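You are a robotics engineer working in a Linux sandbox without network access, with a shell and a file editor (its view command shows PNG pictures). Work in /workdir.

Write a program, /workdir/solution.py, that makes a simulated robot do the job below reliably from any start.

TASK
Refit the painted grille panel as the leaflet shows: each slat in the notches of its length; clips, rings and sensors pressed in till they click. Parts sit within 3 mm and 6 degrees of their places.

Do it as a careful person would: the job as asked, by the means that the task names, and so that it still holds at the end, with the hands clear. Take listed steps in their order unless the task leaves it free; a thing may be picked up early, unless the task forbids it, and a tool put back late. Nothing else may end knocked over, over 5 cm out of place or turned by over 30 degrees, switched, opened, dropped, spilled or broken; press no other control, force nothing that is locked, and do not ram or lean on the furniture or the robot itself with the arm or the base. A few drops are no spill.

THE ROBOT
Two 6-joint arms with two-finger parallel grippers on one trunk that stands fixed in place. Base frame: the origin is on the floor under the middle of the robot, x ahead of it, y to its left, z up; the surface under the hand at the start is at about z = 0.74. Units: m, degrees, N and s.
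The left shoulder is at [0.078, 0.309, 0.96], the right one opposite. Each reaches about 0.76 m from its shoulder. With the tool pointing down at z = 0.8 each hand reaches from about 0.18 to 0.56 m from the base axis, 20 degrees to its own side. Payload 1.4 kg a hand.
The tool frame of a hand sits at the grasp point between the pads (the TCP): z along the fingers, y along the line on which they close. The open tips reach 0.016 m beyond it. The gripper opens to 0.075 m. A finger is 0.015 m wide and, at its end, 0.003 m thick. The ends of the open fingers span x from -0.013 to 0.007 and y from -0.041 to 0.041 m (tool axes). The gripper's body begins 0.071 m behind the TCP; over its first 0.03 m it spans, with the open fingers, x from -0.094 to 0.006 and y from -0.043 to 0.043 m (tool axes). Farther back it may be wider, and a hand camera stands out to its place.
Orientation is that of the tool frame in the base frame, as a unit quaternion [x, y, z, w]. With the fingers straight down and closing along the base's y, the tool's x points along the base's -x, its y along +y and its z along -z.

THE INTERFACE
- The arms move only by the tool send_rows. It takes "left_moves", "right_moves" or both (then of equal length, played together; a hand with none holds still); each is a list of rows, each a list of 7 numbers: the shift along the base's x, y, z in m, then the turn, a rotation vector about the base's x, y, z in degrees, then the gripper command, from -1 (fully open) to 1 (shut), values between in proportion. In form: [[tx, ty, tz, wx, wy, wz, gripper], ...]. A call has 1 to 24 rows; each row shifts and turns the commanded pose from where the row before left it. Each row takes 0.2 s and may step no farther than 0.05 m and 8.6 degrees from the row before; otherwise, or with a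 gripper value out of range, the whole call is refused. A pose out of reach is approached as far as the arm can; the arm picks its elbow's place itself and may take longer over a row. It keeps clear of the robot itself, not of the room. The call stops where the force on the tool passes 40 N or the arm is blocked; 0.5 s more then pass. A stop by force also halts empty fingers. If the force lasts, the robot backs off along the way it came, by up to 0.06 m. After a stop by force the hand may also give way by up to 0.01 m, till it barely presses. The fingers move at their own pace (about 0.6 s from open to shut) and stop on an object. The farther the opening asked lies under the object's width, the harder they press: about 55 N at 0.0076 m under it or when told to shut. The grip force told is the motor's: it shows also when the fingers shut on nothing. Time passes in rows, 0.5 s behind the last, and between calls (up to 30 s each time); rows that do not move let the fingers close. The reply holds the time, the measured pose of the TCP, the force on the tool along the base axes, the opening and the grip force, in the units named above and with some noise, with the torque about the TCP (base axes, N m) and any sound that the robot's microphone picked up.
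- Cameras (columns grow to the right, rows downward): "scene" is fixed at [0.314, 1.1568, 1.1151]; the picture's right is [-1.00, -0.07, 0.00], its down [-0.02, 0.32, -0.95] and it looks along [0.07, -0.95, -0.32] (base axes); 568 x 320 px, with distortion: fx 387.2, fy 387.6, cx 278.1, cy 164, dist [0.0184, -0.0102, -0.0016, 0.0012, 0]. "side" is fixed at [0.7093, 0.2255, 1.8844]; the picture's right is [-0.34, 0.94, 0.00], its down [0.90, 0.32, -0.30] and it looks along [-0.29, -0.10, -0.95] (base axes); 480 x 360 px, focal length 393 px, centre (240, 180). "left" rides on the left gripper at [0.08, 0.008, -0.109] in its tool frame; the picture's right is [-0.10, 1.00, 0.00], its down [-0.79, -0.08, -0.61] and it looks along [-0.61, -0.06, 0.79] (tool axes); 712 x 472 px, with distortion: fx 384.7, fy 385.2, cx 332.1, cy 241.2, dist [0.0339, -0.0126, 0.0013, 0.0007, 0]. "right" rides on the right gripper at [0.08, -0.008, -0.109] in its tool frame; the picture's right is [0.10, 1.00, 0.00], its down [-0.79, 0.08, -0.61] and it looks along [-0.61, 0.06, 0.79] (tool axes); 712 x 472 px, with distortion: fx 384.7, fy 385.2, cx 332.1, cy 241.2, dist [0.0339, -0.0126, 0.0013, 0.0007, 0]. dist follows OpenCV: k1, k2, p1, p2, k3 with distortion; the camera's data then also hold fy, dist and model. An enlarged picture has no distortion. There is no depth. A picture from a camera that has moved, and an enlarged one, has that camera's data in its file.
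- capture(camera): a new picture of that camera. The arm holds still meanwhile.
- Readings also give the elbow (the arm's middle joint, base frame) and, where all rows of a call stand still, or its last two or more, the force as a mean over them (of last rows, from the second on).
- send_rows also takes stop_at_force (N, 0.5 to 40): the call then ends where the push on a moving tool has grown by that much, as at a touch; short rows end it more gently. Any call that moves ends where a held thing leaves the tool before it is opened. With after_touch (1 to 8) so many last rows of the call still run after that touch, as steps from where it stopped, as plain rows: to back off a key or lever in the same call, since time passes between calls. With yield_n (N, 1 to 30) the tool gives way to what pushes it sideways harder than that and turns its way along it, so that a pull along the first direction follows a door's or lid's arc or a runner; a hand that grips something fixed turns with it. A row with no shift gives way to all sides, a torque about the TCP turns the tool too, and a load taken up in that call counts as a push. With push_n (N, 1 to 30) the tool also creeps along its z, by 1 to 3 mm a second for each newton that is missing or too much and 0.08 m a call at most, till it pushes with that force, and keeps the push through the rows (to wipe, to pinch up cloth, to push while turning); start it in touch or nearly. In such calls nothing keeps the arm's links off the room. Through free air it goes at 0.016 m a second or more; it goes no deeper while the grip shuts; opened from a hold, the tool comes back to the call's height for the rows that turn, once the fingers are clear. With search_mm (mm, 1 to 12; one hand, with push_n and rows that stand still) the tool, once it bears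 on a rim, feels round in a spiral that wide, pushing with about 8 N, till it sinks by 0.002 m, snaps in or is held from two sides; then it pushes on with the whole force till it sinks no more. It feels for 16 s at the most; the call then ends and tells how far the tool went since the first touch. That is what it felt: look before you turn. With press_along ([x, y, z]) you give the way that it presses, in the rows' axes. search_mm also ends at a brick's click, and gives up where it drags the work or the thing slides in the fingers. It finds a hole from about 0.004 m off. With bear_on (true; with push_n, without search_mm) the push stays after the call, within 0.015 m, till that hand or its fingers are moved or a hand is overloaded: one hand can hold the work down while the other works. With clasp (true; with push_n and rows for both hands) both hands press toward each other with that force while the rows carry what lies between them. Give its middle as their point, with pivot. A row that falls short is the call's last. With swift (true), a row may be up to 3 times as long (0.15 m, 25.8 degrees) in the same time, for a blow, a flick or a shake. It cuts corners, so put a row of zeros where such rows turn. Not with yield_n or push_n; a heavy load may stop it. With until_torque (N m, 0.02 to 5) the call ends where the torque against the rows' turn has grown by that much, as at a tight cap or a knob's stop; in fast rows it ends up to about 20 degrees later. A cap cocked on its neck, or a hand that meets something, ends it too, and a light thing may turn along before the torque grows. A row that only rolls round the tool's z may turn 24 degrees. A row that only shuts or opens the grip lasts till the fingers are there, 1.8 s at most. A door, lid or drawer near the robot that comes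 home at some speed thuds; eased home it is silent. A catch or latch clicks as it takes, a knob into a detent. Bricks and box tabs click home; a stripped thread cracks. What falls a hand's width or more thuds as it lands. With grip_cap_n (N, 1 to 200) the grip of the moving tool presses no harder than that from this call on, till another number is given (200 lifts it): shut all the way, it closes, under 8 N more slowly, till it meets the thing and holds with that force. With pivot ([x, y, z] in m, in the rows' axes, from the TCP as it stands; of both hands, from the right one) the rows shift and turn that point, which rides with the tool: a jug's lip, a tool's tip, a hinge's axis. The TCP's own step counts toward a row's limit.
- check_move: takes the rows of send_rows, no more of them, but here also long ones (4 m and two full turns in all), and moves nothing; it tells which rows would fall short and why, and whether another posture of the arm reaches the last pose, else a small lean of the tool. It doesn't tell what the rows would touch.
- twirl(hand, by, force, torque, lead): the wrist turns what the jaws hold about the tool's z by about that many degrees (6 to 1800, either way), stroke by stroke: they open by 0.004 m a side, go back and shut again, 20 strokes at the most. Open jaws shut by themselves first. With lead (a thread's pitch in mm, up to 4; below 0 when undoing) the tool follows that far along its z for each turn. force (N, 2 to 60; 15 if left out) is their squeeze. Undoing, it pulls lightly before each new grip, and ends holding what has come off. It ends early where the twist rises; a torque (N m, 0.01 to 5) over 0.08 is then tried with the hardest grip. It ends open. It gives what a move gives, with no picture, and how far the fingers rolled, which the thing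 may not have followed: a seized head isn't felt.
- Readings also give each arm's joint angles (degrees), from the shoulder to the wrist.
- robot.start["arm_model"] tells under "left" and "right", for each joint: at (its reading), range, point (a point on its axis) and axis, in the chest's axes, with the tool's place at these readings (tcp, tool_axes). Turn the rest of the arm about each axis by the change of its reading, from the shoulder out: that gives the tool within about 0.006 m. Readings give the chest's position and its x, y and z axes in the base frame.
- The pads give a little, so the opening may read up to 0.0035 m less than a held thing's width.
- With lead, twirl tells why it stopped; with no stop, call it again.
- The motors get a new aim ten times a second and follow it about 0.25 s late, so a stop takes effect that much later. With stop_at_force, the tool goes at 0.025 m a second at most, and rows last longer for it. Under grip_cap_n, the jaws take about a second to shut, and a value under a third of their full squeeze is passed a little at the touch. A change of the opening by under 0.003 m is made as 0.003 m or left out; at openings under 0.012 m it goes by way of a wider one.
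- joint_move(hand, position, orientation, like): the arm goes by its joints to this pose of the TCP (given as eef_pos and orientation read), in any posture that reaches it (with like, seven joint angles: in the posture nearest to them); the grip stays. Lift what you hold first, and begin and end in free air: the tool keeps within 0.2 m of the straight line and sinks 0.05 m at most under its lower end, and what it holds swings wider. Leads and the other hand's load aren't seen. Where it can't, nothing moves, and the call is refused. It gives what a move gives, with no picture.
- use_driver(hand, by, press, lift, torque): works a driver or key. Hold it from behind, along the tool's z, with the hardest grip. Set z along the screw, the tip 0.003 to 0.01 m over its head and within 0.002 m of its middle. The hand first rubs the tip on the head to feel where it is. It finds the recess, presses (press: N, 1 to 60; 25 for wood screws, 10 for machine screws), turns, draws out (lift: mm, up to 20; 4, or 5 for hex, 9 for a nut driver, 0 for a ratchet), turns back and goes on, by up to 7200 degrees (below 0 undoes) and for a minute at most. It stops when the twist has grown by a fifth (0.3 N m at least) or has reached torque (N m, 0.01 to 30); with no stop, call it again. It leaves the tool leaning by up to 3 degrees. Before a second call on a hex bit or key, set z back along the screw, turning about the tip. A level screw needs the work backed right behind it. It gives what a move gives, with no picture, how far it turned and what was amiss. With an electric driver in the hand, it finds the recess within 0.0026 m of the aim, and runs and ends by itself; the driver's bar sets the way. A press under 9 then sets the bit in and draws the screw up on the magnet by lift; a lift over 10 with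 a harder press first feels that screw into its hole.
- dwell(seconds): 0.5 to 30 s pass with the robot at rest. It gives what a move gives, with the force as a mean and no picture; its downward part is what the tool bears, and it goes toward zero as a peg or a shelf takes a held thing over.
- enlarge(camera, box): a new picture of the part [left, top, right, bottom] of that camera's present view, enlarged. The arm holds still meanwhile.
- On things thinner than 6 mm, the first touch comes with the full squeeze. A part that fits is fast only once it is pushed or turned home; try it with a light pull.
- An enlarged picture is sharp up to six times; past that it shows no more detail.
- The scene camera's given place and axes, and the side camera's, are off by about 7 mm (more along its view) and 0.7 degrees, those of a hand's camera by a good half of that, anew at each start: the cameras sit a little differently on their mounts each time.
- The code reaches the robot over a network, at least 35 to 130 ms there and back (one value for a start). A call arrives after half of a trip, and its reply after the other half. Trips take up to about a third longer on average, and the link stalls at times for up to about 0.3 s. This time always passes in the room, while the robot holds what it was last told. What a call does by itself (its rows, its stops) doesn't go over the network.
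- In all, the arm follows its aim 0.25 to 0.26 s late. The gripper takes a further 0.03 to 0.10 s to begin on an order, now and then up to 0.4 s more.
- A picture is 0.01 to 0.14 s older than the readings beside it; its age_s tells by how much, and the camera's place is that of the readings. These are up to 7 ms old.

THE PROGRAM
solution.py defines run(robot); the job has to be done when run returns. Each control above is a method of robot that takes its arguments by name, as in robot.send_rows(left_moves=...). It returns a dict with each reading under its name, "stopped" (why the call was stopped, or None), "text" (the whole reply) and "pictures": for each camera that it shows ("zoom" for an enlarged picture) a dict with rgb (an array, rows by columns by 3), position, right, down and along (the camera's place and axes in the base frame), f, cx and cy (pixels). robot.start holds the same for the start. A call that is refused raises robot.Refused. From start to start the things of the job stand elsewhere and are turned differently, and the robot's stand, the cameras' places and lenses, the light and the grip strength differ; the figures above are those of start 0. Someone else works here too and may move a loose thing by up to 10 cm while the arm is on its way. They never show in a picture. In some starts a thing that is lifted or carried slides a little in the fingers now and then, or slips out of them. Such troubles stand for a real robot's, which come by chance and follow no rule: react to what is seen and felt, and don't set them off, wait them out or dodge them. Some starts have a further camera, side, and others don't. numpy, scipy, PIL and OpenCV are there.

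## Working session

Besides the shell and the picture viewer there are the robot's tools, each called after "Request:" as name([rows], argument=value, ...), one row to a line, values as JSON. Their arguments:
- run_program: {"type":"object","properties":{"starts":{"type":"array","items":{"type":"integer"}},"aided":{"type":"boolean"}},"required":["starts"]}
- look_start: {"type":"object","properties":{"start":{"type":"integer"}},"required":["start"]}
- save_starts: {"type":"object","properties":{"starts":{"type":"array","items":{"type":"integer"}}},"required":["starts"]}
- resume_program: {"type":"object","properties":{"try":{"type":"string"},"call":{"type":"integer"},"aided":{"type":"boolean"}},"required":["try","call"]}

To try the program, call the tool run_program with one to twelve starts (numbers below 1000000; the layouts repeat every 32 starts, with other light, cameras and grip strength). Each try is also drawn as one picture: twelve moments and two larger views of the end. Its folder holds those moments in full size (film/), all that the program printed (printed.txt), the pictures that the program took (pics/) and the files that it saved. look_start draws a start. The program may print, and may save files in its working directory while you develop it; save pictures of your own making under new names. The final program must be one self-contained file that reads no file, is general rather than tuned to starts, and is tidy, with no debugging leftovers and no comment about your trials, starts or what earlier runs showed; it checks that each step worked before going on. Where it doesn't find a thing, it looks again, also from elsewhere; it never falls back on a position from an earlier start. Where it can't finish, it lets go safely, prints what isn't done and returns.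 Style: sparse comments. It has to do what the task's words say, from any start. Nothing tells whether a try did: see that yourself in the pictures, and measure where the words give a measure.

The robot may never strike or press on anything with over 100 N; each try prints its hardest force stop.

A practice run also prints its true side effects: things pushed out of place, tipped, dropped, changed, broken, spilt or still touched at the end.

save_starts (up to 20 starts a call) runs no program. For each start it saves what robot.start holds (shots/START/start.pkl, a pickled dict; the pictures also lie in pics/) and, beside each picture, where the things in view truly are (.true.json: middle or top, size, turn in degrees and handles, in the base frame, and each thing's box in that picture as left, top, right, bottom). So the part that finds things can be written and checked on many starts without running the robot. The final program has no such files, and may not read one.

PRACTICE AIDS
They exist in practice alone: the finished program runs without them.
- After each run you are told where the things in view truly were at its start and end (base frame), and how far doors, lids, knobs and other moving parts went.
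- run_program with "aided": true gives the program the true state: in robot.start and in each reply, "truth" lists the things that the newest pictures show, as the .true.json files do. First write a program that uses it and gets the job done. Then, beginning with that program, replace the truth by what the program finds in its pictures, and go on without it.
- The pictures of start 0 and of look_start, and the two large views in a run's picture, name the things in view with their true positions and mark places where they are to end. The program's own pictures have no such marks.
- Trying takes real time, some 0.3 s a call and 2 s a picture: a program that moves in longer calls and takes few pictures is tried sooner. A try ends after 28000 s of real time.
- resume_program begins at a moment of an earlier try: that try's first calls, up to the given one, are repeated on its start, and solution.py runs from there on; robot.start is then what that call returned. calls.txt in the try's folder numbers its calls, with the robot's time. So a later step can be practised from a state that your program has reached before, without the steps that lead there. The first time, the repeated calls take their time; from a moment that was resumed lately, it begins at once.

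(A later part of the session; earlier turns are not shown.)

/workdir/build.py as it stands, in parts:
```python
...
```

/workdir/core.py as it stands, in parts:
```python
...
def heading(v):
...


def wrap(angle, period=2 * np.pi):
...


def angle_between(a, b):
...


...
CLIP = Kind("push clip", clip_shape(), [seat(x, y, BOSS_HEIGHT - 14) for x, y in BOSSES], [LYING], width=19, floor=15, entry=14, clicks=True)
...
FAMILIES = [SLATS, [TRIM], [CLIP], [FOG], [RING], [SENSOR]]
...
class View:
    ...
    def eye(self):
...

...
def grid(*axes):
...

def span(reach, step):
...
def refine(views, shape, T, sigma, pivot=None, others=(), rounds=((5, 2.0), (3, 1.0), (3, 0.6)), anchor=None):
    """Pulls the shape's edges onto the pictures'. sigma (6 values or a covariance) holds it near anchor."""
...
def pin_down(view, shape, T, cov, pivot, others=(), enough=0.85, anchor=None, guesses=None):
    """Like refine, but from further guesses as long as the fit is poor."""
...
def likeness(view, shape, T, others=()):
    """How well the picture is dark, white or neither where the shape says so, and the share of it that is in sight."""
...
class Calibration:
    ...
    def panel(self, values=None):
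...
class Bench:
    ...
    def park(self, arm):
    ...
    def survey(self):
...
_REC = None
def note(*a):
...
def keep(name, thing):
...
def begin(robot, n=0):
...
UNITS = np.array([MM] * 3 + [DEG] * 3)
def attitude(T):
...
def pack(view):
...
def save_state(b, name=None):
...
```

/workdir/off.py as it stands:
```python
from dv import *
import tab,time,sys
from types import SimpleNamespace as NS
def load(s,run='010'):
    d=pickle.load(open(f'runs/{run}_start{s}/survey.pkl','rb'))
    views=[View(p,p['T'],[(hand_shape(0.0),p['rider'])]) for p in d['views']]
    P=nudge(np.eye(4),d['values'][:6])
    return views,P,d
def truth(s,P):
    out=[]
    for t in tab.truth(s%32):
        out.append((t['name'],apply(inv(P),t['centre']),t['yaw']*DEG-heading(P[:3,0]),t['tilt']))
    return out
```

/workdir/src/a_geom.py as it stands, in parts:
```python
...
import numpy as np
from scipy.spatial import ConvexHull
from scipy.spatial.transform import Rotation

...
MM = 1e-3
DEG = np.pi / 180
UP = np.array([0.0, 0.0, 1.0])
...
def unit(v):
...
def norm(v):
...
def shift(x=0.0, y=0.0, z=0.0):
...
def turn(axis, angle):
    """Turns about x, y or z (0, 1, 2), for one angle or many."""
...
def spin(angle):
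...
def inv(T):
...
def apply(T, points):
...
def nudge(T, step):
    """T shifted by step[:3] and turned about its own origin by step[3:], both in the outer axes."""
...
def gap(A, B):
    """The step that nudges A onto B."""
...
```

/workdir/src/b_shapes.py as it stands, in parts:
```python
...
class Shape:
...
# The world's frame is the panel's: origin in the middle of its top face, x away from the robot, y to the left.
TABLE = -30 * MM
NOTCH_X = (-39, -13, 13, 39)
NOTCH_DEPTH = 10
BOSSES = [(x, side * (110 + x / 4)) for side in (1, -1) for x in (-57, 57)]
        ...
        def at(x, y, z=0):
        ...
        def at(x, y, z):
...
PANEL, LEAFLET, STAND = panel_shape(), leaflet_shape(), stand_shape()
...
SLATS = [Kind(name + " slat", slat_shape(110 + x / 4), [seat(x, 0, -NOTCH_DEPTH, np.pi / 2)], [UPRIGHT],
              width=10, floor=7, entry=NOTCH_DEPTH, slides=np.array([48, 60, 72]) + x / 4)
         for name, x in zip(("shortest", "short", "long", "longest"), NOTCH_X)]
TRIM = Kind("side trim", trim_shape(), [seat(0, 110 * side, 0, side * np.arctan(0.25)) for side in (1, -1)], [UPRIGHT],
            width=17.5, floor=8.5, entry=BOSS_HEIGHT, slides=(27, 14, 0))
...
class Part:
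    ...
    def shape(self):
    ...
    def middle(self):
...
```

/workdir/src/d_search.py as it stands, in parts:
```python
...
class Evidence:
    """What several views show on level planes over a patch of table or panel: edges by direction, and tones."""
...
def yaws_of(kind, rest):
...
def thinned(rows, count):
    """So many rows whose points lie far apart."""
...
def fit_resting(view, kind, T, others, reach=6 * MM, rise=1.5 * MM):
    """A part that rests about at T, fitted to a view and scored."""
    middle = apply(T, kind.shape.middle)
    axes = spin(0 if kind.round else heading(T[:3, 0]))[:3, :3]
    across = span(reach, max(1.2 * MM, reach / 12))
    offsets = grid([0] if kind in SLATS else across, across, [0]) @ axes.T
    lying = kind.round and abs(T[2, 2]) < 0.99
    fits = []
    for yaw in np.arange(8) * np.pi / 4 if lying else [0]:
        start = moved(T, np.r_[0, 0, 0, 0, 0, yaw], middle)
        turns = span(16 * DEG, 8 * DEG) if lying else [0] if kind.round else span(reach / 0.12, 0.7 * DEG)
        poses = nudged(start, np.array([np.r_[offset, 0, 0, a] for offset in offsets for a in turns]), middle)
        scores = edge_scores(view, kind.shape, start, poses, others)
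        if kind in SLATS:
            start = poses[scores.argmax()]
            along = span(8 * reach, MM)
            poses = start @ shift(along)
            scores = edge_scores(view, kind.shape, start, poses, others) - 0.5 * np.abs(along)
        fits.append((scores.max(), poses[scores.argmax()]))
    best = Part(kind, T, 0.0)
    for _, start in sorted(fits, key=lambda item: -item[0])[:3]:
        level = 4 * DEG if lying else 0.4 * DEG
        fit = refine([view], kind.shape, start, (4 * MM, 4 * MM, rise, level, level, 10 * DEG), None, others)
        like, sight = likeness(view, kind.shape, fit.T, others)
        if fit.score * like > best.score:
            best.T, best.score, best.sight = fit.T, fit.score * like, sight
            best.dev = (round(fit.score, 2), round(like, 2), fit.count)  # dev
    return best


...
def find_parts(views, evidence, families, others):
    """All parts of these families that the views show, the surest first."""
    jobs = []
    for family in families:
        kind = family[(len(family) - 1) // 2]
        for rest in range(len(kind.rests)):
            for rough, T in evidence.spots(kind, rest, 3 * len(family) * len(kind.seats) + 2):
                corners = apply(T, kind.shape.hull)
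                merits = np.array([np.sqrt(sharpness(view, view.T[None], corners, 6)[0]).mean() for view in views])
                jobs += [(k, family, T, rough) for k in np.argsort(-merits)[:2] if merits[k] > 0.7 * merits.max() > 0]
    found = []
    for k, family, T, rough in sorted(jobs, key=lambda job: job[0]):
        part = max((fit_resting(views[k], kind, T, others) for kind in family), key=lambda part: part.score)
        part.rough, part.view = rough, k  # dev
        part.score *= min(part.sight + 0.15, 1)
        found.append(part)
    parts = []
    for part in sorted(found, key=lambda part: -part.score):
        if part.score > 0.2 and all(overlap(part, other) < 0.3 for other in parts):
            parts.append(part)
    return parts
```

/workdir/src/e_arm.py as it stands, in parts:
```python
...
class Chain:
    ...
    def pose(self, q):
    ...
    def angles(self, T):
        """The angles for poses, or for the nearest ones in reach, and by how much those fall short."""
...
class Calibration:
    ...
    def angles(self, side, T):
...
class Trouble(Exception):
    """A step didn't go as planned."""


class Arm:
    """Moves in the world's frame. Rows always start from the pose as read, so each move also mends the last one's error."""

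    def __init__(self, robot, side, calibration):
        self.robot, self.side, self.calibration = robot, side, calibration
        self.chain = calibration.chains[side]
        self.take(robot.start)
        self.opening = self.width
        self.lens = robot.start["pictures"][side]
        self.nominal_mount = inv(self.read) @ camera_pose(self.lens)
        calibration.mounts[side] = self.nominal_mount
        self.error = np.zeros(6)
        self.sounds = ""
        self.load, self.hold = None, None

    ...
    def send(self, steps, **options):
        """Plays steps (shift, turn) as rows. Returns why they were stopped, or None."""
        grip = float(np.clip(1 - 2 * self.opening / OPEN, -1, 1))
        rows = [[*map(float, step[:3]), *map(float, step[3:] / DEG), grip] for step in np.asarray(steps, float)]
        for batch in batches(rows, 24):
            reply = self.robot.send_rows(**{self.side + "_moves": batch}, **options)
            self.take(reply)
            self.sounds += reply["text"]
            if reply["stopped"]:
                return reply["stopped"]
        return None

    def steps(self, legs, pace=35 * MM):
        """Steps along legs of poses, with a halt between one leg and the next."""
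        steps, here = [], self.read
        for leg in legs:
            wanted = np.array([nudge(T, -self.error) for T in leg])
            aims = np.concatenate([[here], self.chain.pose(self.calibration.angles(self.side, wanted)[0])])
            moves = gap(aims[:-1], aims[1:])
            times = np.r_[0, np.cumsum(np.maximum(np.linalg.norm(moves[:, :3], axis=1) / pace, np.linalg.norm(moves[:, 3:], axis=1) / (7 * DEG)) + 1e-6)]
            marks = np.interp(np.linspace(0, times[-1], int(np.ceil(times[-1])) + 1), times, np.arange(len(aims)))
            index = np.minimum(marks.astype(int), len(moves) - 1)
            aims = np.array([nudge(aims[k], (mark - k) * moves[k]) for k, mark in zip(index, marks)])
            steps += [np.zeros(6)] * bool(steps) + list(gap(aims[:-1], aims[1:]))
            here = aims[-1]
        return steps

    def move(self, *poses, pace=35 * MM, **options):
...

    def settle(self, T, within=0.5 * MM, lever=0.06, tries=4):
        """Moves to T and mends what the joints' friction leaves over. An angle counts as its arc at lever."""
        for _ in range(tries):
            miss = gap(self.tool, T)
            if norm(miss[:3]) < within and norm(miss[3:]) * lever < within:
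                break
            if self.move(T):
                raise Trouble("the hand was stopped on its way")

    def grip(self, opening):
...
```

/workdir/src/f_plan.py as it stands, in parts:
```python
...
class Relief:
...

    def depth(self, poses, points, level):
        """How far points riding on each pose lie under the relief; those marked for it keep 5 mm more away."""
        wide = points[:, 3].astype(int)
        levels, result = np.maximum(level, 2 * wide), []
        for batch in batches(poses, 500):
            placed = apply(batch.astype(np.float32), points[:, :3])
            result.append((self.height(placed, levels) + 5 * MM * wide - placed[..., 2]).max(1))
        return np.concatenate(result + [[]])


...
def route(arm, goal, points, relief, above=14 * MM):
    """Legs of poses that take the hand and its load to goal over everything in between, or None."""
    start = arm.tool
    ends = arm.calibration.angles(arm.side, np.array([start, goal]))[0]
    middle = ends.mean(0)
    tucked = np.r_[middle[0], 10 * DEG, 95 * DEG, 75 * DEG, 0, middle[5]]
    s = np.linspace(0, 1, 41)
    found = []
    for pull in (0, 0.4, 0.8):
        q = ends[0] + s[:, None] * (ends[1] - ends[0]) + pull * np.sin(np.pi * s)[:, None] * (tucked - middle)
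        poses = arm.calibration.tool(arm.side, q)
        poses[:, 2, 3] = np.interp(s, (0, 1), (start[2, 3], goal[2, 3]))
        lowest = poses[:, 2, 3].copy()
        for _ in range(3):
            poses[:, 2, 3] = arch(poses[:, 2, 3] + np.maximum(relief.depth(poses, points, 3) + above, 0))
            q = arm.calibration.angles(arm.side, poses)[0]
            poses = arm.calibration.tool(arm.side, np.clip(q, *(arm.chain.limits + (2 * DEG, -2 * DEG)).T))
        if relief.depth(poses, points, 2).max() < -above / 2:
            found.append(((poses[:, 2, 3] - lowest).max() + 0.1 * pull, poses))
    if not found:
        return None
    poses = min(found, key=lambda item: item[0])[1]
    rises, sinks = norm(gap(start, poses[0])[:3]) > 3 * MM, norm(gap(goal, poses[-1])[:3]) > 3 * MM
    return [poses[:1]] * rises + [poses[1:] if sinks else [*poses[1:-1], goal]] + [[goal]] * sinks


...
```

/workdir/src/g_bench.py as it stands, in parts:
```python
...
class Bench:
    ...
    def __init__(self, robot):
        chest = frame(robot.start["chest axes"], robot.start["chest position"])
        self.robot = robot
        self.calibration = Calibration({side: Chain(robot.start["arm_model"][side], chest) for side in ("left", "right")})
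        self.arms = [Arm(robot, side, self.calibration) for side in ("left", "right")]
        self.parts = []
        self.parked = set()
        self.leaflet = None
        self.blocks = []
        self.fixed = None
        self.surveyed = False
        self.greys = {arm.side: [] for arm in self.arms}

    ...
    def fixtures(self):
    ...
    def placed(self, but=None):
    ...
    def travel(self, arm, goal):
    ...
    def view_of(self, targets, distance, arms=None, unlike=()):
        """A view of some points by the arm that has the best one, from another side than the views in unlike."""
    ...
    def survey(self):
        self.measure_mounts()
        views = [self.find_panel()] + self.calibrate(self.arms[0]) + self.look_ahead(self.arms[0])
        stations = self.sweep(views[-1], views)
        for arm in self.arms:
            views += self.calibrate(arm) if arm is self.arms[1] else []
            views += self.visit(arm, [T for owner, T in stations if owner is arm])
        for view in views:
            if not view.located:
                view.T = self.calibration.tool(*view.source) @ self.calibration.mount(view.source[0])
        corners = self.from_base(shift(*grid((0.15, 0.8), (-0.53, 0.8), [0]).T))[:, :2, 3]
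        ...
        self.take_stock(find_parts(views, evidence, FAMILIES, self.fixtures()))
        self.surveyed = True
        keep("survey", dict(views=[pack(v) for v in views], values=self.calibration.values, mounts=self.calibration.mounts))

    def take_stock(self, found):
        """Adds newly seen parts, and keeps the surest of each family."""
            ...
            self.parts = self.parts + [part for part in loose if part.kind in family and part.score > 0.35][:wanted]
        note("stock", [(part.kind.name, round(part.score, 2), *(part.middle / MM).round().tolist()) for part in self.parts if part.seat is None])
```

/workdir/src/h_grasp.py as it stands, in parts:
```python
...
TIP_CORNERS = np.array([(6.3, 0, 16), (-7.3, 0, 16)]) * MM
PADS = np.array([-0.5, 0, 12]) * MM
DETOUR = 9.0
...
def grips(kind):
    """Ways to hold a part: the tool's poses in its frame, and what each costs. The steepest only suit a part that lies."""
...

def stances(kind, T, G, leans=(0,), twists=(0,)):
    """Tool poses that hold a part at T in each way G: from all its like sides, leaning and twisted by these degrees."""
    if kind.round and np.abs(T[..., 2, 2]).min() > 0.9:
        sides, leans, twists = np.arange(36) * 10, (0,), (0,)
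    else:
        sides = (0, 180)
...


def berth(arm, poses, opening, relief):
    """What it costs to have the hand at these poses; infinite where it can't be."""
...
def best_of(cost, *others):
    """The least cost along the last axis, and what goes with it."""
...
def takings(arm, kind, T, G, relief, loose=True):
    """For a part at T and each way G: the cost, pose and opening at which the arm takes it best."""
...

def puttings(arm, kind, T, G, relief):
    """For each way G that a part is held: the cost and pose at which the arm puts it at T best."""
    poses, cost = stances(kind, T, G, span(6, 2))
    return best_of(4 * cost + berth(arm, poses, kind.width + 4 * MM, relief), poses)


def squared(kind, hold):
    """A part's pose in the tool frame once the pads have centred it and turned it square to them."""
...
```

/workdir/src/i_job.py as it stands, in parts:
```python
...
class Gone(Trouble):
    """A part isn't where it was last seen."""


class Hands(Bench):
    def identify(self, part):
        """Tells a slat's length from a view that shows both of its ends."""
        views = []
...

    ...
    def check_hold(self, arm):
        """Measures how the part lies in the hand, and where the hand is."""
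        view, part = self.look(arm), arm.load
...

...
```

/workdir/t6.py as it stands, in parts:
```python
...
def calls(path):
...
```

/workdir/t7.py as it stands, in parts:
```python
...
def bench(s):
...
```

View /workdir/tmp/a.png

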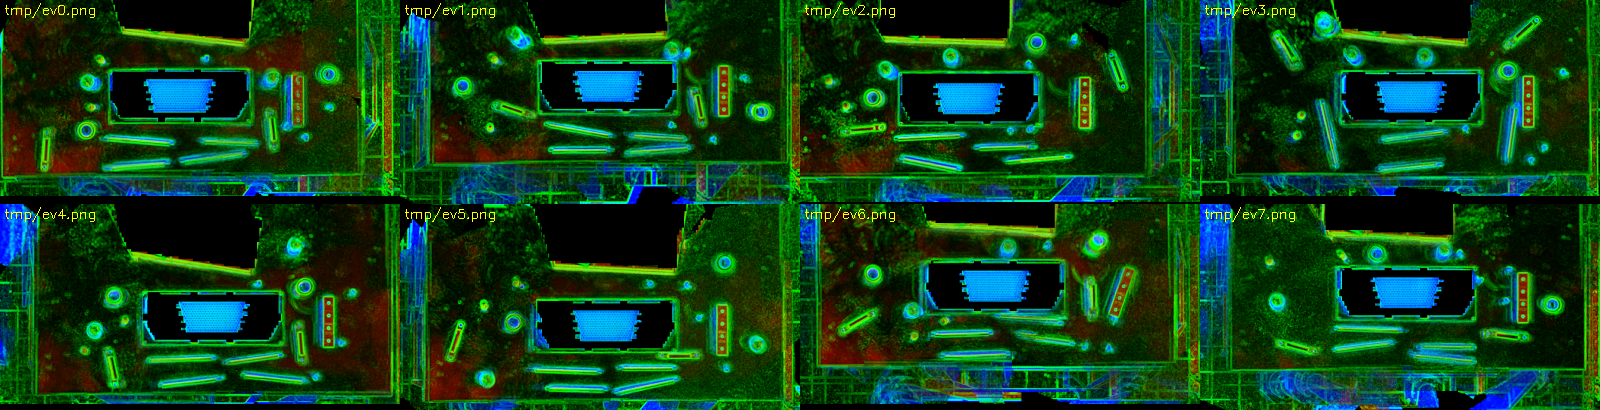

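```bash
cd /workdir && python3 - <<'E'
def sub(f,a,b,n=1):
    s=open(f).read(); assert a in s,(f,a); open(f,'w').write(s.replace(a,b) if n==0 else s.replace(a,b,n))
f='src/e_arm.py'
sub(f,'''    """A step didn't go as planned."""
''','''    """A step didn't go as planned."""


class Gone(Trouble):
    """A part is no longer where it was."""

    def __init__(self, part, why):
        super().__init__(f"a {part.kind.name} {why}")
        self.part = part
''')
sub(f,'''            self.sounds += reply["text"]
''','''            self.clicked |= "click" in reply["text"]
            if self.load is not None:
                self.load.T = self.tool @ self.hold
                if self.width < 3 * MM:
                    part, self.load = self.load, None
                    raise Gone(part, "slipped out of the fingers")
''')
sub(f,'self.sounds = ""','self.clicked = False')
sub(f,'''    def steps(self, legs, pace=35 * MM):
        """Steps along legs of poses, with a halt between one leg and the next."""
        steps, here = [], self.read
        for leg in legs:
            wanted = np.array([nudge(T, -self.error) for T in leg])
            aims = np.concatenate([[here], self.chain.pose(self.calibration.angles(self.side, wanted)[0])])
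''','''    def readings(self, poses):
        return self.chain.pose(self.calibration.angles(self.side, np.array([nudge(T, -self.error) for T in poses]))[0])

    def steps(self, legs, pace=35 * MM):
        """Steps along legs of poses, with a halt between one leg and the next."""
        steps, here = [], self.read
        for leg in legs:
            aims = np.concatenate([[here], self.readings(leg)])
''')
sub(f,'''    def settle(self''','''    def trace(self, poses):
        """A row for each pose after the first, which stands for the present command. For moves in contact."""
        aims = self.readings(poses)
        return self.send(gap(aims[:-1], aims[1:]))

    def press(self, force, **options):
        self.send(np.zeros((4, 6)), push_n=force, press_along=[0, 0, -1], **options)
        note("press", force, options, [l for l in _REC.last["text"].splitlines() if not l.startswith(("left", "right", "chest", "time"))], self.force)

    def settle(self''')
f='src/f_plan.py'
sub(f,'''    def depth(self, poses, points, level):''','''    def depth(self, poses, points, level, floor=TABLE):''')
sub(f,'''(self.height(placed, levels) + 5''','''(np.maximum(self.height(placed, levels), floor) + 5''')
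sub(f,'relief.depth(poses, points, 3) + above, 0))','relief.depth(poses, points, 3, TALLEST) + above, 0))')
sub('src/b_shapes.py','TABLE = -30 * MM\n','TABLE = -30 * MM\nTALLEST = TABLE + 34 * MM\n')
f='src/h_grasp.py'
sub(f,'''def stances(kind, T, G, leans=(0,), twists=(0,)):
    """Tool poses that hold a part at T in each way G: from all its like sides, leaning and twisted by these degrees."""
    if kind.round and np.abs(T[..., 2, 2]).min() > 0.9:
        sides, leans, twists = np.arange(36) * 10, (0,), (0,)
''','''def stances(kind, T, G, leans=(0,), twists=(0,)):
    """Tool poses that hold a part at T in each way G: from all its like sides, leaning and twisted by these degrees."""
    if kind.round and np.abs(T[..., 2, 2]).min() > 0.9:
        sides, leans, twists = np.arange(36) * 10, (0,), (0,)
''')
sub(f,'''def puttings(arm, kind, T, G, relief):
    """For each way G that a part is held: the cost and pose at which the arm puts it at T best."""
    poses, cost = stances(kind, T, G, span(6, 2))
    return best_of(4 * cost + berth(arm, poses, kind.width + 4 * MM, relief), poses)
''','''def puttings(arm, kind, T, G, relief, dips=(0,)):
    """For each way G that a part is held: the cost and pose at which the arm puts it at T best, dipped by such degrees."""
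    poses, cost = stances(kind, T, G, span(6, 2))
    poses = np.concatenate([poses @ shift(*PADS) @ turn(1, dip * DEG) @ shift(*-PADS) for dip in dips], -3)
    cost = np.concatenate([4 * cost + abs(dip) for dip in dips])
    return best_of(cost + berth(arm, poses, kind.width + 4 * MM, relief), poses)
''')
E
cat > src/i_hands.py <<'E'


# ---------------------------------------------------------------- taking and putting parts

def way_out(tool):
    return unit(UP - tool[:3, 1] * tool[2, 1])


def raised(T, height):
    return shift(0, 0, height) @ T


class Hands(Bench):
    def others(self, part):
        return self.fixtures() + self.placed(part)

    def identify(self, part):
        """Tells a slat's length from a view that shows both of its ends."""
        views = []
        for _ in range(3):
            ends = apply(part.T, grid((-0.15, 0.15), (-0.02, 0.02), [0.01]))
            views.append(self.view_of(ends, 0.27, unlike=views))
            seen = sorted((fit_resting(views[-1], kind, part.T, self.others(part), 10 * MM) for kind in SLATS), key=lambda seen: -seen.score)
            note("identify", [(s.kind.name, round(s.score, 2), round(s.sight, 2)) for s in seen])
            keep("ident%d" % _REC.n, (pack(views[-1]), seen[0].kind.name, seen[0].T))
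            if seen[0].score < 0.4:
                raise Gone(part, "isn't where it was")
            part.kind, part.T = seen[0].kind, raised(seen[0].T, part.T[2, 3] - seen[0].T[2, 3])
            if seen[0].sight > 0.97 and seen[0].score > 1.12 * seen[1].score:
                return
        raise Trouble("a slat's length can't be told")

    def spot(self, arm, part):
        """Measures a resting part from close by. Away from the panel, its apparent size mends the hand's height."""
        view = self.look(arm)
        seen = fit_resting(view, part.kind, part.T, self.others(part), 12 * MM, (0.3 if view.located or part.kind in SLATS else 2) * MM)
        rise = seen.middle[2] - part.middle[2]
        note("spot", part.kind.name, round(seen.score, 2), getattr(seen, "dev", ""), "moved", ((seen.middle - part.middle) / MM).round(1), view.located)
        keep("spot%d" % _REC.n, (pack(view), part.kind.name, seen.T))
        if seen.score < 0.35:
            raise Gone(part, "isn't where it was")
        part.T, part.score = raised(seen.T, -rise), max(seen.score, part.score)
        arm.error[2] -= rise

    def approach(self, arm, part, prices):
        """Brings the open hand over a part. prices: what each grip will cost afterwards. Returns the pose to grip at."""
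        G, own = grips(part.kind)
        for look in range(4):
            cost, poses, openings = takings(arm, part.kind, part.T, G, self.relief())
            cost = cost + own + prices + bool(look) * np.linalg.norm(gap(arm.tool, poses)[:, 3:], axis=1) / (5 * DEG)
            if not np.isfinite(cost.min()):
                break
            goal, arm.opening = poses[cost.argmin()], openings[cost.argmin()]
            top = max(apply(part.T, part.shape.hull)[:, 2].max() + 14 * MM, TALLEST + 3 * MM)
            hover = shift(*way_out(goal) * (top - apply(goal, TIP_CORNERS)[:, 2].min())) @ goal
            miss = gap(arm.tool, hover)
            note("take", arm.side, part.kind.name, "cost", round(cost.min(), 1), "tilt", attitude(goal), "miss", (miss / UNITS).round(1))
            if look and norm(miss[:3]) < 14 * MM and norm(miss[3:]) < 12 * DEG:
                arm.settle(hover, 1.2 * MM, tries=2)
                return goal
            self.travel(arm, hover)
            self.spot(arm, part)
        raise Trouble(f"a {part.kind.name} can't be reached")

    def take(self, arm, part, prices):
        goal = self.approach(arm, part, prices)
        hover, opening = arm.tool, arm.opening
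        if arm.move(goal, pace=10 * MM) or gap(goal, arm.tool)[2] > 6 * MM:
            arm.move(hover)
            raise Gone(part, "is in the fingers' way")
        arm.settle(goal, 1.0 * MM, tries=2)
        note("at part", (gap(arm.tool, goal) / UNITS).round(1))
        arm.grip(0)
        note("gripped", round(arm.width / MM, 1))
        if not -4.5 * MM < arm.width - part.kind.width < 2 * MM:
            arm.grip(opening)
            arm.move(hover)
            raise Gone(part, "wasn't gripped")
        hold = squared(part.kind, inv(arm.tool) @ part.T)
        arm.load, arm.hold = part, hold @ spin(np.pi * (hold[0, 0] > 0))
        arm.move(raised(arm.tool, 25 * MM), pace=10 * MM)
        self.check_hold(arm, first=True)

    def check_hold(self, arm, first=False):
        """Measures how the part lies in the hand, and where the hand is."""
        view, part = self.look(arm), arm.load
        tool = view.T @ inv(arm.mount)
        axes = np.kron(np.eye(2), tool[:3, :3])
        pads, start = apply(tool, PADS), tool @ arm.hold
        if part.kind.round:
            sigma = (1.5 * MM, 0.5 * MM, 1.2 * MM, 0.7 * DEG, 2 * DEG, 0.7 * DEG)
        else:
            sigma = (1.0 * MM, 0.4 * MM, 0.3 * MM, 0.4 * DEG, 0.2 * DEG, 0.5 * DEG)
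        near = axes * sigma * (1 if first else 0.5)
        fit = refine([view], part.shape, start, near @ near.T, pads, self.others(part))
        wide = axes * (4 * MM, 0.6 * MM, 3 * MM, 1 * DEG, (8 if part.kind.round else 4) * DEG, 1 * DEG)
        slid = pin_down(view, part.shape, start, wide @ wide.T, pads, self.others(part), 0.9)
        note("hold", [(round(f.score, 2), f.count, (gap(shift(*PADS), inv(tool) @ f.T @ inv(arm.hold) @ shift(*PADS)) / UNITS).round(1)) for f in (fit, slid)], "width", round(arm.width / MM, 1))
        keep("hold%d" % _REC.n, (pack(view), part.kind.name, fit.T, slid.T, start))
        if slid.score > fit.score + 0.12:
            fit = slid
        part.T, arm.hold = fit.T, inv(tool) @ fit.T
        tell(self, part)  # dev

    def present(self, arm, place, posed):
        """Brings the held part to posed(its pose at place), and returns that pose at place."""
        part, target = arm.load, None
        for look in range(4):
            cost, poses = puttings(arm, part.kind, place, inv(arm.hold)[None], self.relief(part), span(9, 3) if part.kind.round else (0,))
            if not np.isfinite(cost[0]):
                raise Trouble(f"a {part.kind.name} can't be put in place with this hold")
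            if target is None or not np.isfinite(berth(arm, (target @ inv(arm.hold))[None], part.kind.width + 4 * MM, self.relief(part))[0]):
                target = poses[0] @ arm.hold
            goal = posed(target) @ inv(arm.hold)
            miss = gap(arm.tool, goal)
            note("present", round(cost[0], 1), attitude(goal), "miss", (miss / UNITS).round(1))
            if look and norm(miss[:3]) < 6 * MM and norm(miss[3:]) < 3 * DEG:
                break
            if look and norm(miss[:3]) < 20 * MM and norm(miss[3:]) < 15 * DEG:
                arm.move(goal)
            else:
                self.travel(arm, goal)
            self.check_hold(arm)
        arm.settle(posed(target) @ inv(arm.hold), 0.7 * MM, tries=3)
        return target

    def lay_in(self, arm, seat):
        """A long part goes in with the end under the camera first, and is then swung till the other end drops."""
        kind = arm.load.kind
        end = shift(-kind.shape.hull[:, 0].max() + (6 if kind in SLATS else 12.25) * MM)
        short = 3 if kind in SLATS else 0
        entry = kind.entry / MM

        def posed(target, height=entry + 6, pitch=2.5, along=short, aside=0.0, swing=0.0):
            return target @ end @ shift(along * MM, aside * MM, height * MM) @ spin(swing * DEG) @ turn(1, -pitch * DEG) @ inv(end)

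        def play(stances):
            arm.trace([posed(target, *stance) @ inv(arm.hold) for stance in stances])
            now = inv(target @ end) @ arm.load.T @ end
            note("  laid", (gap(np.eye(4), now) / UNITS).round(1), "pads", round(gap(target @ inv(arm.hold), arm.tool)[2] / MM, 1), arm.force)
            tell(self, arm.load)  # dev

        target = self.present(arm, seat, posed)
        arm.settle(posed(target, entry + 2) @ inv(arm.hold), 0.7 * MM, tries=2)
        turns = np.arange(16) * np.pi / 3
        ring = np.linspace(0.6, 2.4, 16) * [np.sin(turns) * (kind is TRIM), np.cos(turns)]
        first = [(entry + 2,), (entry - 1,), (entry - 3,)] + [(entry - 4 - k / 6, 2.5, short + a, b) for k, (a, b) in enumerate(ring.T)] + [(entry - 7,)]
        play(first)
        back = -2.5 if kind in SLATS else 0
        swings = np.linspace(0.4, 1.4, 16) * np.cos(turns) * (1 if kind in SLATS else 1.6)
        second = [first[-1], (entry - 7, 2.5, back), (-1, 1.2, back), (-2, 0, back)] + [(-3, -0.7, back, 0, swing) for swing in swings] + [(-3, -0.3, 0), (-4, 0, 0)]
        play(second)
        height = gap(target @ inv(arm.hold), arm.tool)[2]
        arm.trace([posed(target, *second[-1]) @ inv(arm.hold), raised(arm.tool, -1 * MM)])
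        return target, height

    def press_in(self, arm, seat):
        kind = arm.load.kind
        target = self.present(arm, seat, lambda target: raised(target, kind.entry + 7 * MM))
        goal = target @ inv(arm.hold)
        arm.settle(raised(goal, kind.entry + 2 * MM), 0.7 * MM, tries=3)
        note("  over", (gap(goal, arm.tool) / UNITS).round(1))
        arm.clicked = False
        arm.press(28 if kind.clicks else 10, search_mm=4)
        note("  pressed", (gap(goal, arm.tool) / UNITS).round(1), arm.clicked)
        tell(self, arm.load)  # dev
        return target, gap(goal, arm.tool)[2]

    def let_go(self, arm):
        part, arm.load = arm.load, None
        arm.grip(part.kind.width + 6 * MM)
        top = apply(part.T, part.shape.hull)[:, 2].max() + 14 * MM
        arm.move(shift(*way_out(arm.tool) * (top - apply(arm.tool, TIP_CORNERS)[:, 2].min())) @ arm.tool, pace=10 * MM)

    def lay_down(self, arm, place):
        part = arm.load
        target = self.present(arm, place, lambda target: raised(target, 20 * MM))
        target = raised(target, TABLE - apply(target, part.shape.hull)[:, 2].min())
        arm.move(raised(target, 3 * MM) @ inv(arm.hold), pace=8 * MM)
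        arm.move(raised(target, -1 * MM) @ inv(arm.hold), pace=2 * MM)
        note("  laid down", (gap(target, part.T) / UNITS).round(1), arm.force)
        self.let_go(arm)
        part.T = shift(*(target[:2, 3] - place[:2, 3])) @ place

    def sits(self, part, view):
        fit = refine([view], part.shape, part.T, (0.5 * MM, 0.5 * MM, 3 * MM, 2 * DEG, 2 * DEG, 0.3 * DEG), None, self.others(part), ((7, 3), (5, 2), (3, 1), (3, 0.6)))
        like, sight = likeness(view, part.shape, fit.T, self.others(part))
        off = np.linalg.norm(apply(fit.T, part.shape.hull) - apply(part.T, part.shape.hull), axis=1).max()
        note("SITS", part.kind.name, round(fit.score, 2), fit.count, round(like, 2), round(sight, 2), "off", round(off / MM, 1), (gap(part.T, fit.T) / UNITS).round(1), view.located)
        keep("seat%d" % _REC.n, (pack(view), part.kind.name, fit.T))
        tell(self, part)  # dev
        return fit.score * like > 0.4 and off < 3 * MM
E
git mv 2>/dev/null; rm src/i_job.py
cat > src/j_job.py <<'E'


# ---------------------------------------------------------------- the job

class Job(Hands):
    def loose(self, family):
        return [part for part in self.parts if part.kind in family and part.seat is None]

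    def open_seats(self, kind):
        taken = [part.seat for part in self.parts if part.kind is kind]
        return [k for k in range(len(kind.seats)) if k not in taken]

    def choose(self, parts):
        """The part to fit next: its cost, the part, the number of its seat, the arm and the price of each grip."""
        kind, relief = parts[0].kind, self.relief()
        G, own = grips(kind)
        seats = self.open_seats(kind)
        puts = np.array([[puttings(arm, kind, kind.seats[k], G, relief)[0] for k in seats] for arm in self.arms])
        takes = np.array([[takings(arm, kind, part.T, G, relief)[0] + own for part in parts] for arm in self.arms])
        costs = (takes[:, :, None] + puts[:, None]).min(3)
        pairs = list(zip(*linear_sum_assignment(np.minimum(costs.min(0), DETOUR + 1))))
        i, j = min(pairs, key=lambda pair: costs[:, pair[0], pair[1]].min() - 5 * parts[pair[0]].score)
        k = costs[:, i, j].argmin()
        note("costs", costs.min(0).round(1).tolist(), i, j, k)
        return costs[k, i, j], parts[i], seats[j], self.arms[k], puts[k, j]

    def free_places(self, part, rest):
        """Poses on the table, among the parts' first places, with room for the part and the fingers."""
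        kind, relief = part.kind, self.relief(part)
        points = grid(span(0.4, 0.02), span(0.6, 0.02))
        points = points[(points @ self.table[:, :2].T + self.table[:, 2]).max(1) < 0]
        room = cv2.distanceTransform((relief.maps[0] == 0).astype(np.uint8), cv2.DIST_L2, 3)
        room = room[tuple(((points - relief.LOW) / MM).astype(int).T)] * MM
        points = thinned(points[room > min(0.07, 0.8 * room.max())], 14)
        yaws = [0.0] if len(yaws_of(kind, rest)) == 1 else np.arange(0, 360 if kind.round else 180, 30) * DEG
        places = np.array([shift(x, y, TABLE) @ spin(yaw) @ kind.rests[rest] for x, y in points for yaw in yaws])
        outline = np.c_[kind.shape.points, np.zeros(len(kind.shape.points))]
        return places[relief.depth(places, outline, 3) < 2 * MM]

    def staging(self, part, seat, holds):
        """Where to lay a part down so that it can go on to its seat. holds: for each arm, its grips and their costs."""
        kind, relief = part.kind, self.relief(part)
        G, own = grips(kind)
        places = self.free_places(part, 0)
        onward = np.min([(takings(arm, kind, places, G, relief, loose=False)[0] + own + puttings(arm, kind, kind.seats[seat], G, relief)[0]).min(1)
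                         for arm in self.arms], 0)
        best = np.argsort(onward)[:40]
        options = []
        for arm, (ways, costs) in holds.items():
            prices = np.full((len(best), len(ways)), np.inf)
            able = np.isfinite(costs)
            if able.any():
                prices[:, able] = puttings(arm, kind, places[best], ways[able], relief)[0]
            totals = (prices + costs).min(1) + 1.5 * onward[best]
            k = totals.argmin()
            options.append((totals[k], arm, places[best[k]], prices[k]))
            note("staging", arm.side, len(places), round(totals[k], 1), round(onward[best[k]], 1), (places[best[k]][:2, 3] / MM).round())
        return min(options, key=lambda option: option[0])

    def fit_one(self, family):
        parts = self.loose(family)
        if family is SLATS:
            parts = [max(parts, key=lambda part: part.score)]
            self.identify(parts[0])
            if not self.open_seats(parts[0].kind):
                raise Trouble("two slats seem alike")
        cost, part, seat, arm, prices = self.choose(parts)
        kind = part.kind
        if cost > DETOUR:
            G, own = grips(kind)
            holds = {arm: (G, takings(arm, kind, part.T, G, self.relief())[0] + own) for arm in self.arms}
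            detour, other, place, tolls = self.staging(part, seat, holds)
            if detour < cost:
                self.take(other, part, tolls)
                return self.lay_down(other, place)
        self.take(arm, part, prices)
        try:
            for _ in range(3):
                target, height = self.press_in(arm, kind.seats[seat]) if kind.round else self.lay_in(arm, kind.seats[seat])
                note("HEIGHT", kind.name, round(height / MM, 1))
                if height < 4 * MM:
                    break
                arm.move(raised(arm.tool, kind.entry + 8 * MM), pace=8 * MM)
            else:
                raise Trouble(f"a {kind.name} won't go in")
        except Gone:
            raise
        except Trouble as trouble:
            note("put back:", trouble)
            return self.lay_down(arm, self.staging(part, seat, {arm: (inv(arm.hold)[None], np.zeros(1))})[2])
        part.T, part.seat = target, seat
        self.let_go(arm)
        view = self.look(arm) if kind.round else self.view_of(apply(part.T, part.shape.hull * 1.1), 0.25, [arm])
        self.sits(part, view)

    def search(self, families, around):
        targets = np.r_[around[:2], TABLE] + grid((-0.1, 0.1), (-0.1, 0.1), [0])
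        views = []
        for _ in range(2):
            views.append(self.view_of(targets, 0.33, unlike=views))
        evidence = Evidence(views, around[:2] - 0.18, around[:2] + 0.18, TABLE, self.fixtures())
        self.take_stock(find_parts(views, evidence, families, self.fixtures()))
        keep("search%d" % _REC.n, [pack(v) for v in views])

    def fit_family(self, family):
        wanted = sum(len(kind.seats) for kind in family)
        for _ in range(3 * wanted + 4):
            if sum(part.kind in family and part.seat is not None for part in self.parts) == wanted:
                return
            if not self.loose(family):
                raise Trouble("a part is missing")
            try:
                self.fit_one(family)
            except Gone as gone:
                note("GONE", gone, (gone.part.middle / MM).round())
                tell(self, gone.part)  # dev
                self.parts.remove(gone.part)
                self.search([family], gone.part.middle)
            save_state(self)  # dev
E
python3 - <<'E'
def sub(f,a,b,n=1):
    s=open(f).read(); assert a in s,(f,a); open(f,'w').write(s.replace(a,b) if n==0 else s.replace(a,b,n))
sub('/workdir/src/a_geom.py','from scipy.spatial import ConvexHull\n','from scipy.optimize import linear_sum_assignment\nfrom scipy.spatial import ConvexHull\n')
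sub('/workdir/src/g_bench.py','''        self.surveyed = True
        keep''','''        sure = [part.middle[:2] for part in self.parts if part.score > 0.7]
        self.table = ConvexHull(np.vstack(sure + [PANEL.hull[:, :2]])).equations
        self.surveyed = True
        keep''')
sub('/workdir/src/g_bench.py','''        self.fixed = None
''','''        self.fixed = None
        self.table = None
''')
sub('/workdir/src/g_bench.py','''[(part.kind.name, round(part.score, 2), *(part.middle / MM).round().tolist())''','''[(part.kind.name[:9], round(float(part.score), 2), *(part.middle[:2] / MM).round().astype(int).tolist())''')
sub('/workdir/src/d_search.py','''        part.rough, part.view''','''        ray = part.middle - views[k].eye
        part.T = shift(*ray * (evidence.ground - apply(part.T, part.shape.hull)[:, 2].min()) / ray[2]) @ part.T
        part.rough, part.view''')
sub('/workdir/src/d_search.py','round(like, 2), fit.count)','round(float(like), 2), fit.count)')
E
python3 - <<'E'
from t6 import *
C=calls('/workdir/runs/011_start0/calls.pkl'); print(C[60][2]['text']); print(C[58][2].keys())
import json; print(open('/workdir/shots/0/pics/000_side.true.json').read()[:700])
E
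ls shots/0 shots/0/pics; cat tab.py
```

```text
time: 120.8
left_eef_pos: [0.5214, 0.2552, 0.8025]
left_orientation: [0.723, 0.691, 0.01, -0.018]
left_contact_force: [-0.5, -0.6, 1.1]
left_torque: [0.05, 0.03, 0.01]
left_gripper_width: 0.0095
left_grip_force: 55.3
left_joint angles: [11.6, 53.4, 0.0, 68.0, 59.7, 92.0, -80.9]
left_elbow: [0.2869, 0.2529, 1.117]
right_eef_pos: [0.1892, -0.4863, 0.9793]
right_orientation: [0.458, 0.888, -0.02, 0.038]
right_contact_force: [0.5, -0.5, 0.4]
right_torque: [0.01, -0.01, 0.01]
right_gripper_width: 0.0
right_grip_force: 40.6
right_joint angles: [-55.2, -4.7, 0.0, 108.6, 71.3, 90.0, -0.7]
right_elbow: [0.0589, -0.298, 1.2229]
left joints allow a turn about the tool's z of: [30.0, -200.0]
chest position: [0.0001, 0.0, 0.96]
chest axes: [[1.0, 0.0, 0.0], [0.0, 1.0, 0.0], [0.0, 0.0, 1.0]]
dict_keys(['stopped', 'text', 'taken', 'pictures'])
{"time_s": 0.0, "things": [{"name": "shortest slat", "centre": [0.324, 0.035, 0.751], "size": [0.2, 0.01, 0.022], "yaw": -92.0, "tilt": 0, "foot_top_z": [0.74, 0.762], "box": [194, 146, 255, 172]}, {"name": "short slat", "centre": [0.247, 0.34, 0.751], "size": [0.214, 0.01, 0.022], "yaw": -87.0, "tilt": 0, "foot_top_z": [0.74, 0.762], "box": [293, 158, 358, 179]}, {"name": "long slat", "centre": [0.273, 0.088, 0.751], "size": [0.226, 0.01, 0.022], "yaw": -82.0, "tilt": 0, "foot_top_z": [0.74, 0.762], "box": [210, 141, 283, 159]}, {"name": "longest slat", "centre": [0.329, 0.337, 0.751], "size": [0.24, 0.01, 0.022], "yaw": -95.0, "tilt": 0, "foot_top_z": [0.74, 0.762], "box": [281, 175, 357, 
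shots/0:
pics
start.pkl

shots/0/pics:
000_left.json
000_left.png
000_left.true.json
000_right.json
000_right.png
000_right.true.json
000_scene.json
000_scene.png
000_scene.true.json
000_side.json
000_side.png
000_side.true.json
import json,glob,pickle,numpy as np
def truth(s):
    T={}
    for f in glob.glob(f'shots/{s}/pics/*.true.json'):
        for t in json.load(open(f))['things']:
            T[(t['name'],tuple(t['centre']))]=t
    return list(T.values())
if __name__=='__main__':
  for s in list(range(16))+[32,33]:
    d=pickle.load(open(f'shots/{s}/start.pkl','rb'))
    T=truth(s)
    print(s,len(T),'L',d['left_eef_pos'],'R',d['right_eef_pos'],d['chest position'], 'z',T[0]['foot_top_z'][0], 'f',d['pictures']['left']['f'],d['pictures']['left']['rgb'].shape,d['pictures']['right']['f'],d['pictures']['right']['rgb'].shape)
    ab={'shortest slat':'s1','short slat':'s2','long slat':'s3','longest slat':'s4','side trim':'tr','fog light':'fog','fog light ring':'ring','parking sensor':'sen','push clip':'clip'}
    print('   ','; '.join(f"{ab.get(t['name'],t['name'])} {int(t['centre'][0]*1000)},{int(t['centre'][1]*1000)}"+(f" y{t['yaw']:.0f}" if t['name'] in('side trim','push clip') or 'slat' in t['name'] else '')+(f" t{t['tilt']}" if t['tilt'] not in (0,90) or (t['tilt']==0)==(t['name']=='push clip') else '') for t in sorted(T,key=lambda t:t['name'])))
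  print({(t['name'],tuple(t['size'])) for s in range(16) for t in truth(s)})
```

```bash
cd /workdir && cat >> harness.py <<'E'


def tell(b, part):
    truth = _REC.last.get("truth")
    if truth:
        things = truth["things"] if isinstance(truth, dict) else truth
        here = apply(b.calibration.panel(), part.middle)
        same = [t for t in things if t["name"] == part.kind.name]
        if same:
            t = min(same, key=lambda t: norm(np.array(t["centre"]) - here))
            axis = (b.calibration.panel() @ part.T)[:3]
            note("    truth-est", ((np.array(t["centre"]) - here) / MM).round(1), "z", t["centre"][2], "tilt", t["tilt"], "est", round(angle_between(axis[:, 2], UP) / DEG, 1),
                 "yaw", "" if part.kind.round else round(wrap(t["yaw"] - heading(axis[:, 0]) / DEG + 90 * (part.kind is TRIM), 180), 1))
E
cat > exp/job.py <<'E'
def run(robot):
    robot=begin(robot)
    b=Job(robot); b.first=robot.start
    try:
        b.survey(); save_state(b)
        for family in FAMILIES:
            b.fit_family(family)
        for arm in b.arms: b.park(arm)
    except Exception:
        note(_tb.format_exc()); print('EXC')
    note('cpu',_time.process_time())
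E
python3 build.py exp/job.py && cat > t12.py <<'E'
from t7 import *
import core
s=int(sys.argv[1]); b0=bench(s); b=Job.__new__(Job); b.__dict__.update(b0.__dict__)
core.note=print
b.table=ConvexHull(np.vstack([p.middle[:2] for p in b.parts]+[PANEL.hull[:,:2]])).equations
for p in b.parts:
    if p.kind in SLATS: p.T=p.kind.seats[0]; p.seat=0
t=time.time(); c,part,seat,arm,prices=b.choose(b.loose([CLIP])); print(time.time()-t)
for part in b.loose([CLIP]):
    t=time.time(); G,own=grips(CLIP)
    holds={arm:(G,takings(arm,CLIP,part.T,G,b.relief())[0]+own) for arm in b.arms}
    r=b.staging(part,0,holds); print(r[0],time.time()-t)
E
python3 t12.py 0
```

```text
costs [[3.0, inf, 2.0, 2.0], [5.0, 5.2, 5.0, inf], [6.6, inf, 6.1, 6.1], [2.2, 2.4, 2.1, 4.8]] 0 3 1
0.6315195560455322
staging left 168 inf 1.8 [-220.  -32.]
staging right 168 2.9 1.8 [-174. -149.]
2.9429011645541934 0.6763479709625244
staging left 168 6.6 1.8 [-220.  -32.]
staging right 168 inf 1.8 [-220.  -32.]
6.573841253514708 0.6535353660583496
staging left 168 3.5 1.8 [-220.   -8.]
staging right 168 3.1 1.8 [-220.  -32.]
3.145401164554193 0.7455263137817383
staging left 168 4.8 1.8 [-220.  -32.]
staging right 168 3.1 1.8 [-220.  -32.]
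3.145401164554193 0.8357532024383545
```

Request:
run_program(starts=[0,1], aided=true)

```text
start 0: the program ran to its end; ended at 61 s after 33 calls; force stops 0; side effects: none; picture: runs/012_start0/film.png
truly, at the start (base frame, m): shortest slat middle [0.324, 0.035, 0.751], turned -92.0 degrees; short slat middle [0.247, 0.34, 0.751], turned -87.0 degrees; long slat middle [0.273, 0.088, 0.751], turned -82.0 degrees; longest slat middle [0.329, 0.337, 0.751], turned -95.0 degrees; side trim middle [0.305, 0.647, 0.748], turned -94.0 degrees; fog light middle [0.526, 0.501, 0.757], turned 80.0 degrees; side trim middle [0.367, -0.111, 0.748], turned -84.0 degrees; fog light middle [0.533, -0.104, 0.757], turned 120.0 degrees; fog light ring middle [0.369, 0.512, 0.747], turned 160.0 degrees; fog light ring middle [0.558, -0.294, 0.747], turned -130.0 degrees; parking sensor middle [0.444, 0.494, 0.753], turned 25.0 degrees; parking sensor middle [0.601, 0.463, 0.753], turned 101.0 degrees; push clip middle [0.443, -0.295, 0.749], turned 96.0 degrees; push clip middle [0.607, 0.116, 0.749], turned 87.0 degrees; push clip middle [0.379, -0.156, 0.749], turned -11.0 degrees; push clip middle [0.341, -0.211, 0.749], turned 81.0 degrees
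truly, at the end (base frame, m): shortest slat middle [0.324, 0.035, 0.751], turned -92.0 degrees; short slat middle [0.247, 0.34, 0.751], turned -87.0 degrees; long slat middle [0.273, 0.088, 0.751], turned -82.0 degrees; longest slat middle [0.329, 0.337, 0.751], turned -95.0 degrees; side trim middle [0.305, 0.647, 0.748], turned -94.0 degrees; fog light middle [0.526, 0.501, 0.757], turned 80.0 degrees; side trim middle [0.367, -0.111, 0.748], turned -84.0 degrees; fog light middle [0.533, -0.104, 0.757], turned 120.0 degrees; fog light ring middle [0.369, 0.512, 0.747], turned 160.0 degrees; fog light ring middle [0.558, -0.294, 0.747], turned -130.0 degrees; parking sensor middle [0.444, 0.494, 0.753], turned 25.0 degrees; parking sensor middle [0.601, 0.463, 0.753], turned 101.0 degrees; push clip middle [0.443, -0.295, 0.749], turned 96.0 degrees; push clip middle [0.607, 0.116, 0.749], turned 87.0 degrees; push clip middle [0.379, -0.156, 0.749], turned -11.0 degrees; push clip middle [0.341, -0.211, 0.749], turned 81.0 degrees
EXC

start 1: the program ran to its end; ended at 394 s after 231 calls; force stops 0; side effects: wg clip is still touched; picture: runs/012_start1/film.png
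truly, at the start (base frame, m): shortest slat middle [0.357, -0.069, 0.751], turned -94.0 degrees; short slat middle [0.313, 0.195, 0.751], turned -90.0 degrees; long slat middle [0.314, -0.07, 0.751], turned -86.0 degrees; longest slat middle [0.381, 0.199, 0.751], turned 80.0 degrees; side trim middle [0.454, 0.422, 0.748], turned 161.0 degrees; fog light middle [0.691, 0.403, 0.757], turned 78.0 degrees; side trim middle [0.463, -0.209, 0.748], turned -80.0 degrees; fog light middle [0.646, -0.118, 0.757], turned 179.0 degrees; fog light ring middle [0.533, 0.587, 0.747], turned 144.0 degrees; fog light ring middle [0.443, -0.417, 0.747], turned 172.0 degrees; parking sensor middle [0.621, 0.483, 0.753], turned -68.0 degrees; parking sensor middle [0.389, 0.496, 0.753], turned 68.0 degrees; push clip middle [0.398, -0.12, 0.749], turned -114.0 degrees; push clip middle [0.643, -0.171, 0.749], turned -174.0 degrees; push clip middle [0.557, -0.361, 0.749], turned -149.0 degrees; push clip middle [0.345, -0.258, 0.749], turned -147.0 degrees
truly, at the end (base frame, m): shortest slat middle [0.492, 0.102, 0.771], turned -90.0 degrees; short slat middle [0.518, 0.1, 0.771], turned -90.0 degrees; long slat middle [0.544, 0.102, 0.771], turned -90.0 degrees; longest slat middle [0.57, 0.102, 0.771], turned 90.0 degrees; side trim middle [0.532, 0.212, 0.778], turned 104.0 degrees; fog light middle [0.691, 0.403, 0.757], turned 78.0 degrees; side trim middle [0.531, -0.009, 0.778], turned -104.0 degrees; fog light middle [0.646, -0.118, 0.757], turned 179.0 degrees; fog light ring middle [0.533, 0.587, 0.747], turned 144.0 degrees; fog light ring middle [0.443, -0.417, 0.747], turned 172.0 degrees; parking sensor middle [0.621, 0.483, 0.753], turned -68.0 degrees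; parking sensor middle [0.389, 0.496, 0.753], turned 68.0 degrees; push clip middle [0.471, 0.005, 0.794], turned -151.0 degrees; push clip middle [0.643, -0.171, 0.749], turned -174.0 degrees; push clip middle [0.557, -0.361, 0.749], turned -149.0 degrees; push clip middle [0.474, 0.197, 0.777], turned -167.0 degrees
EXC
```

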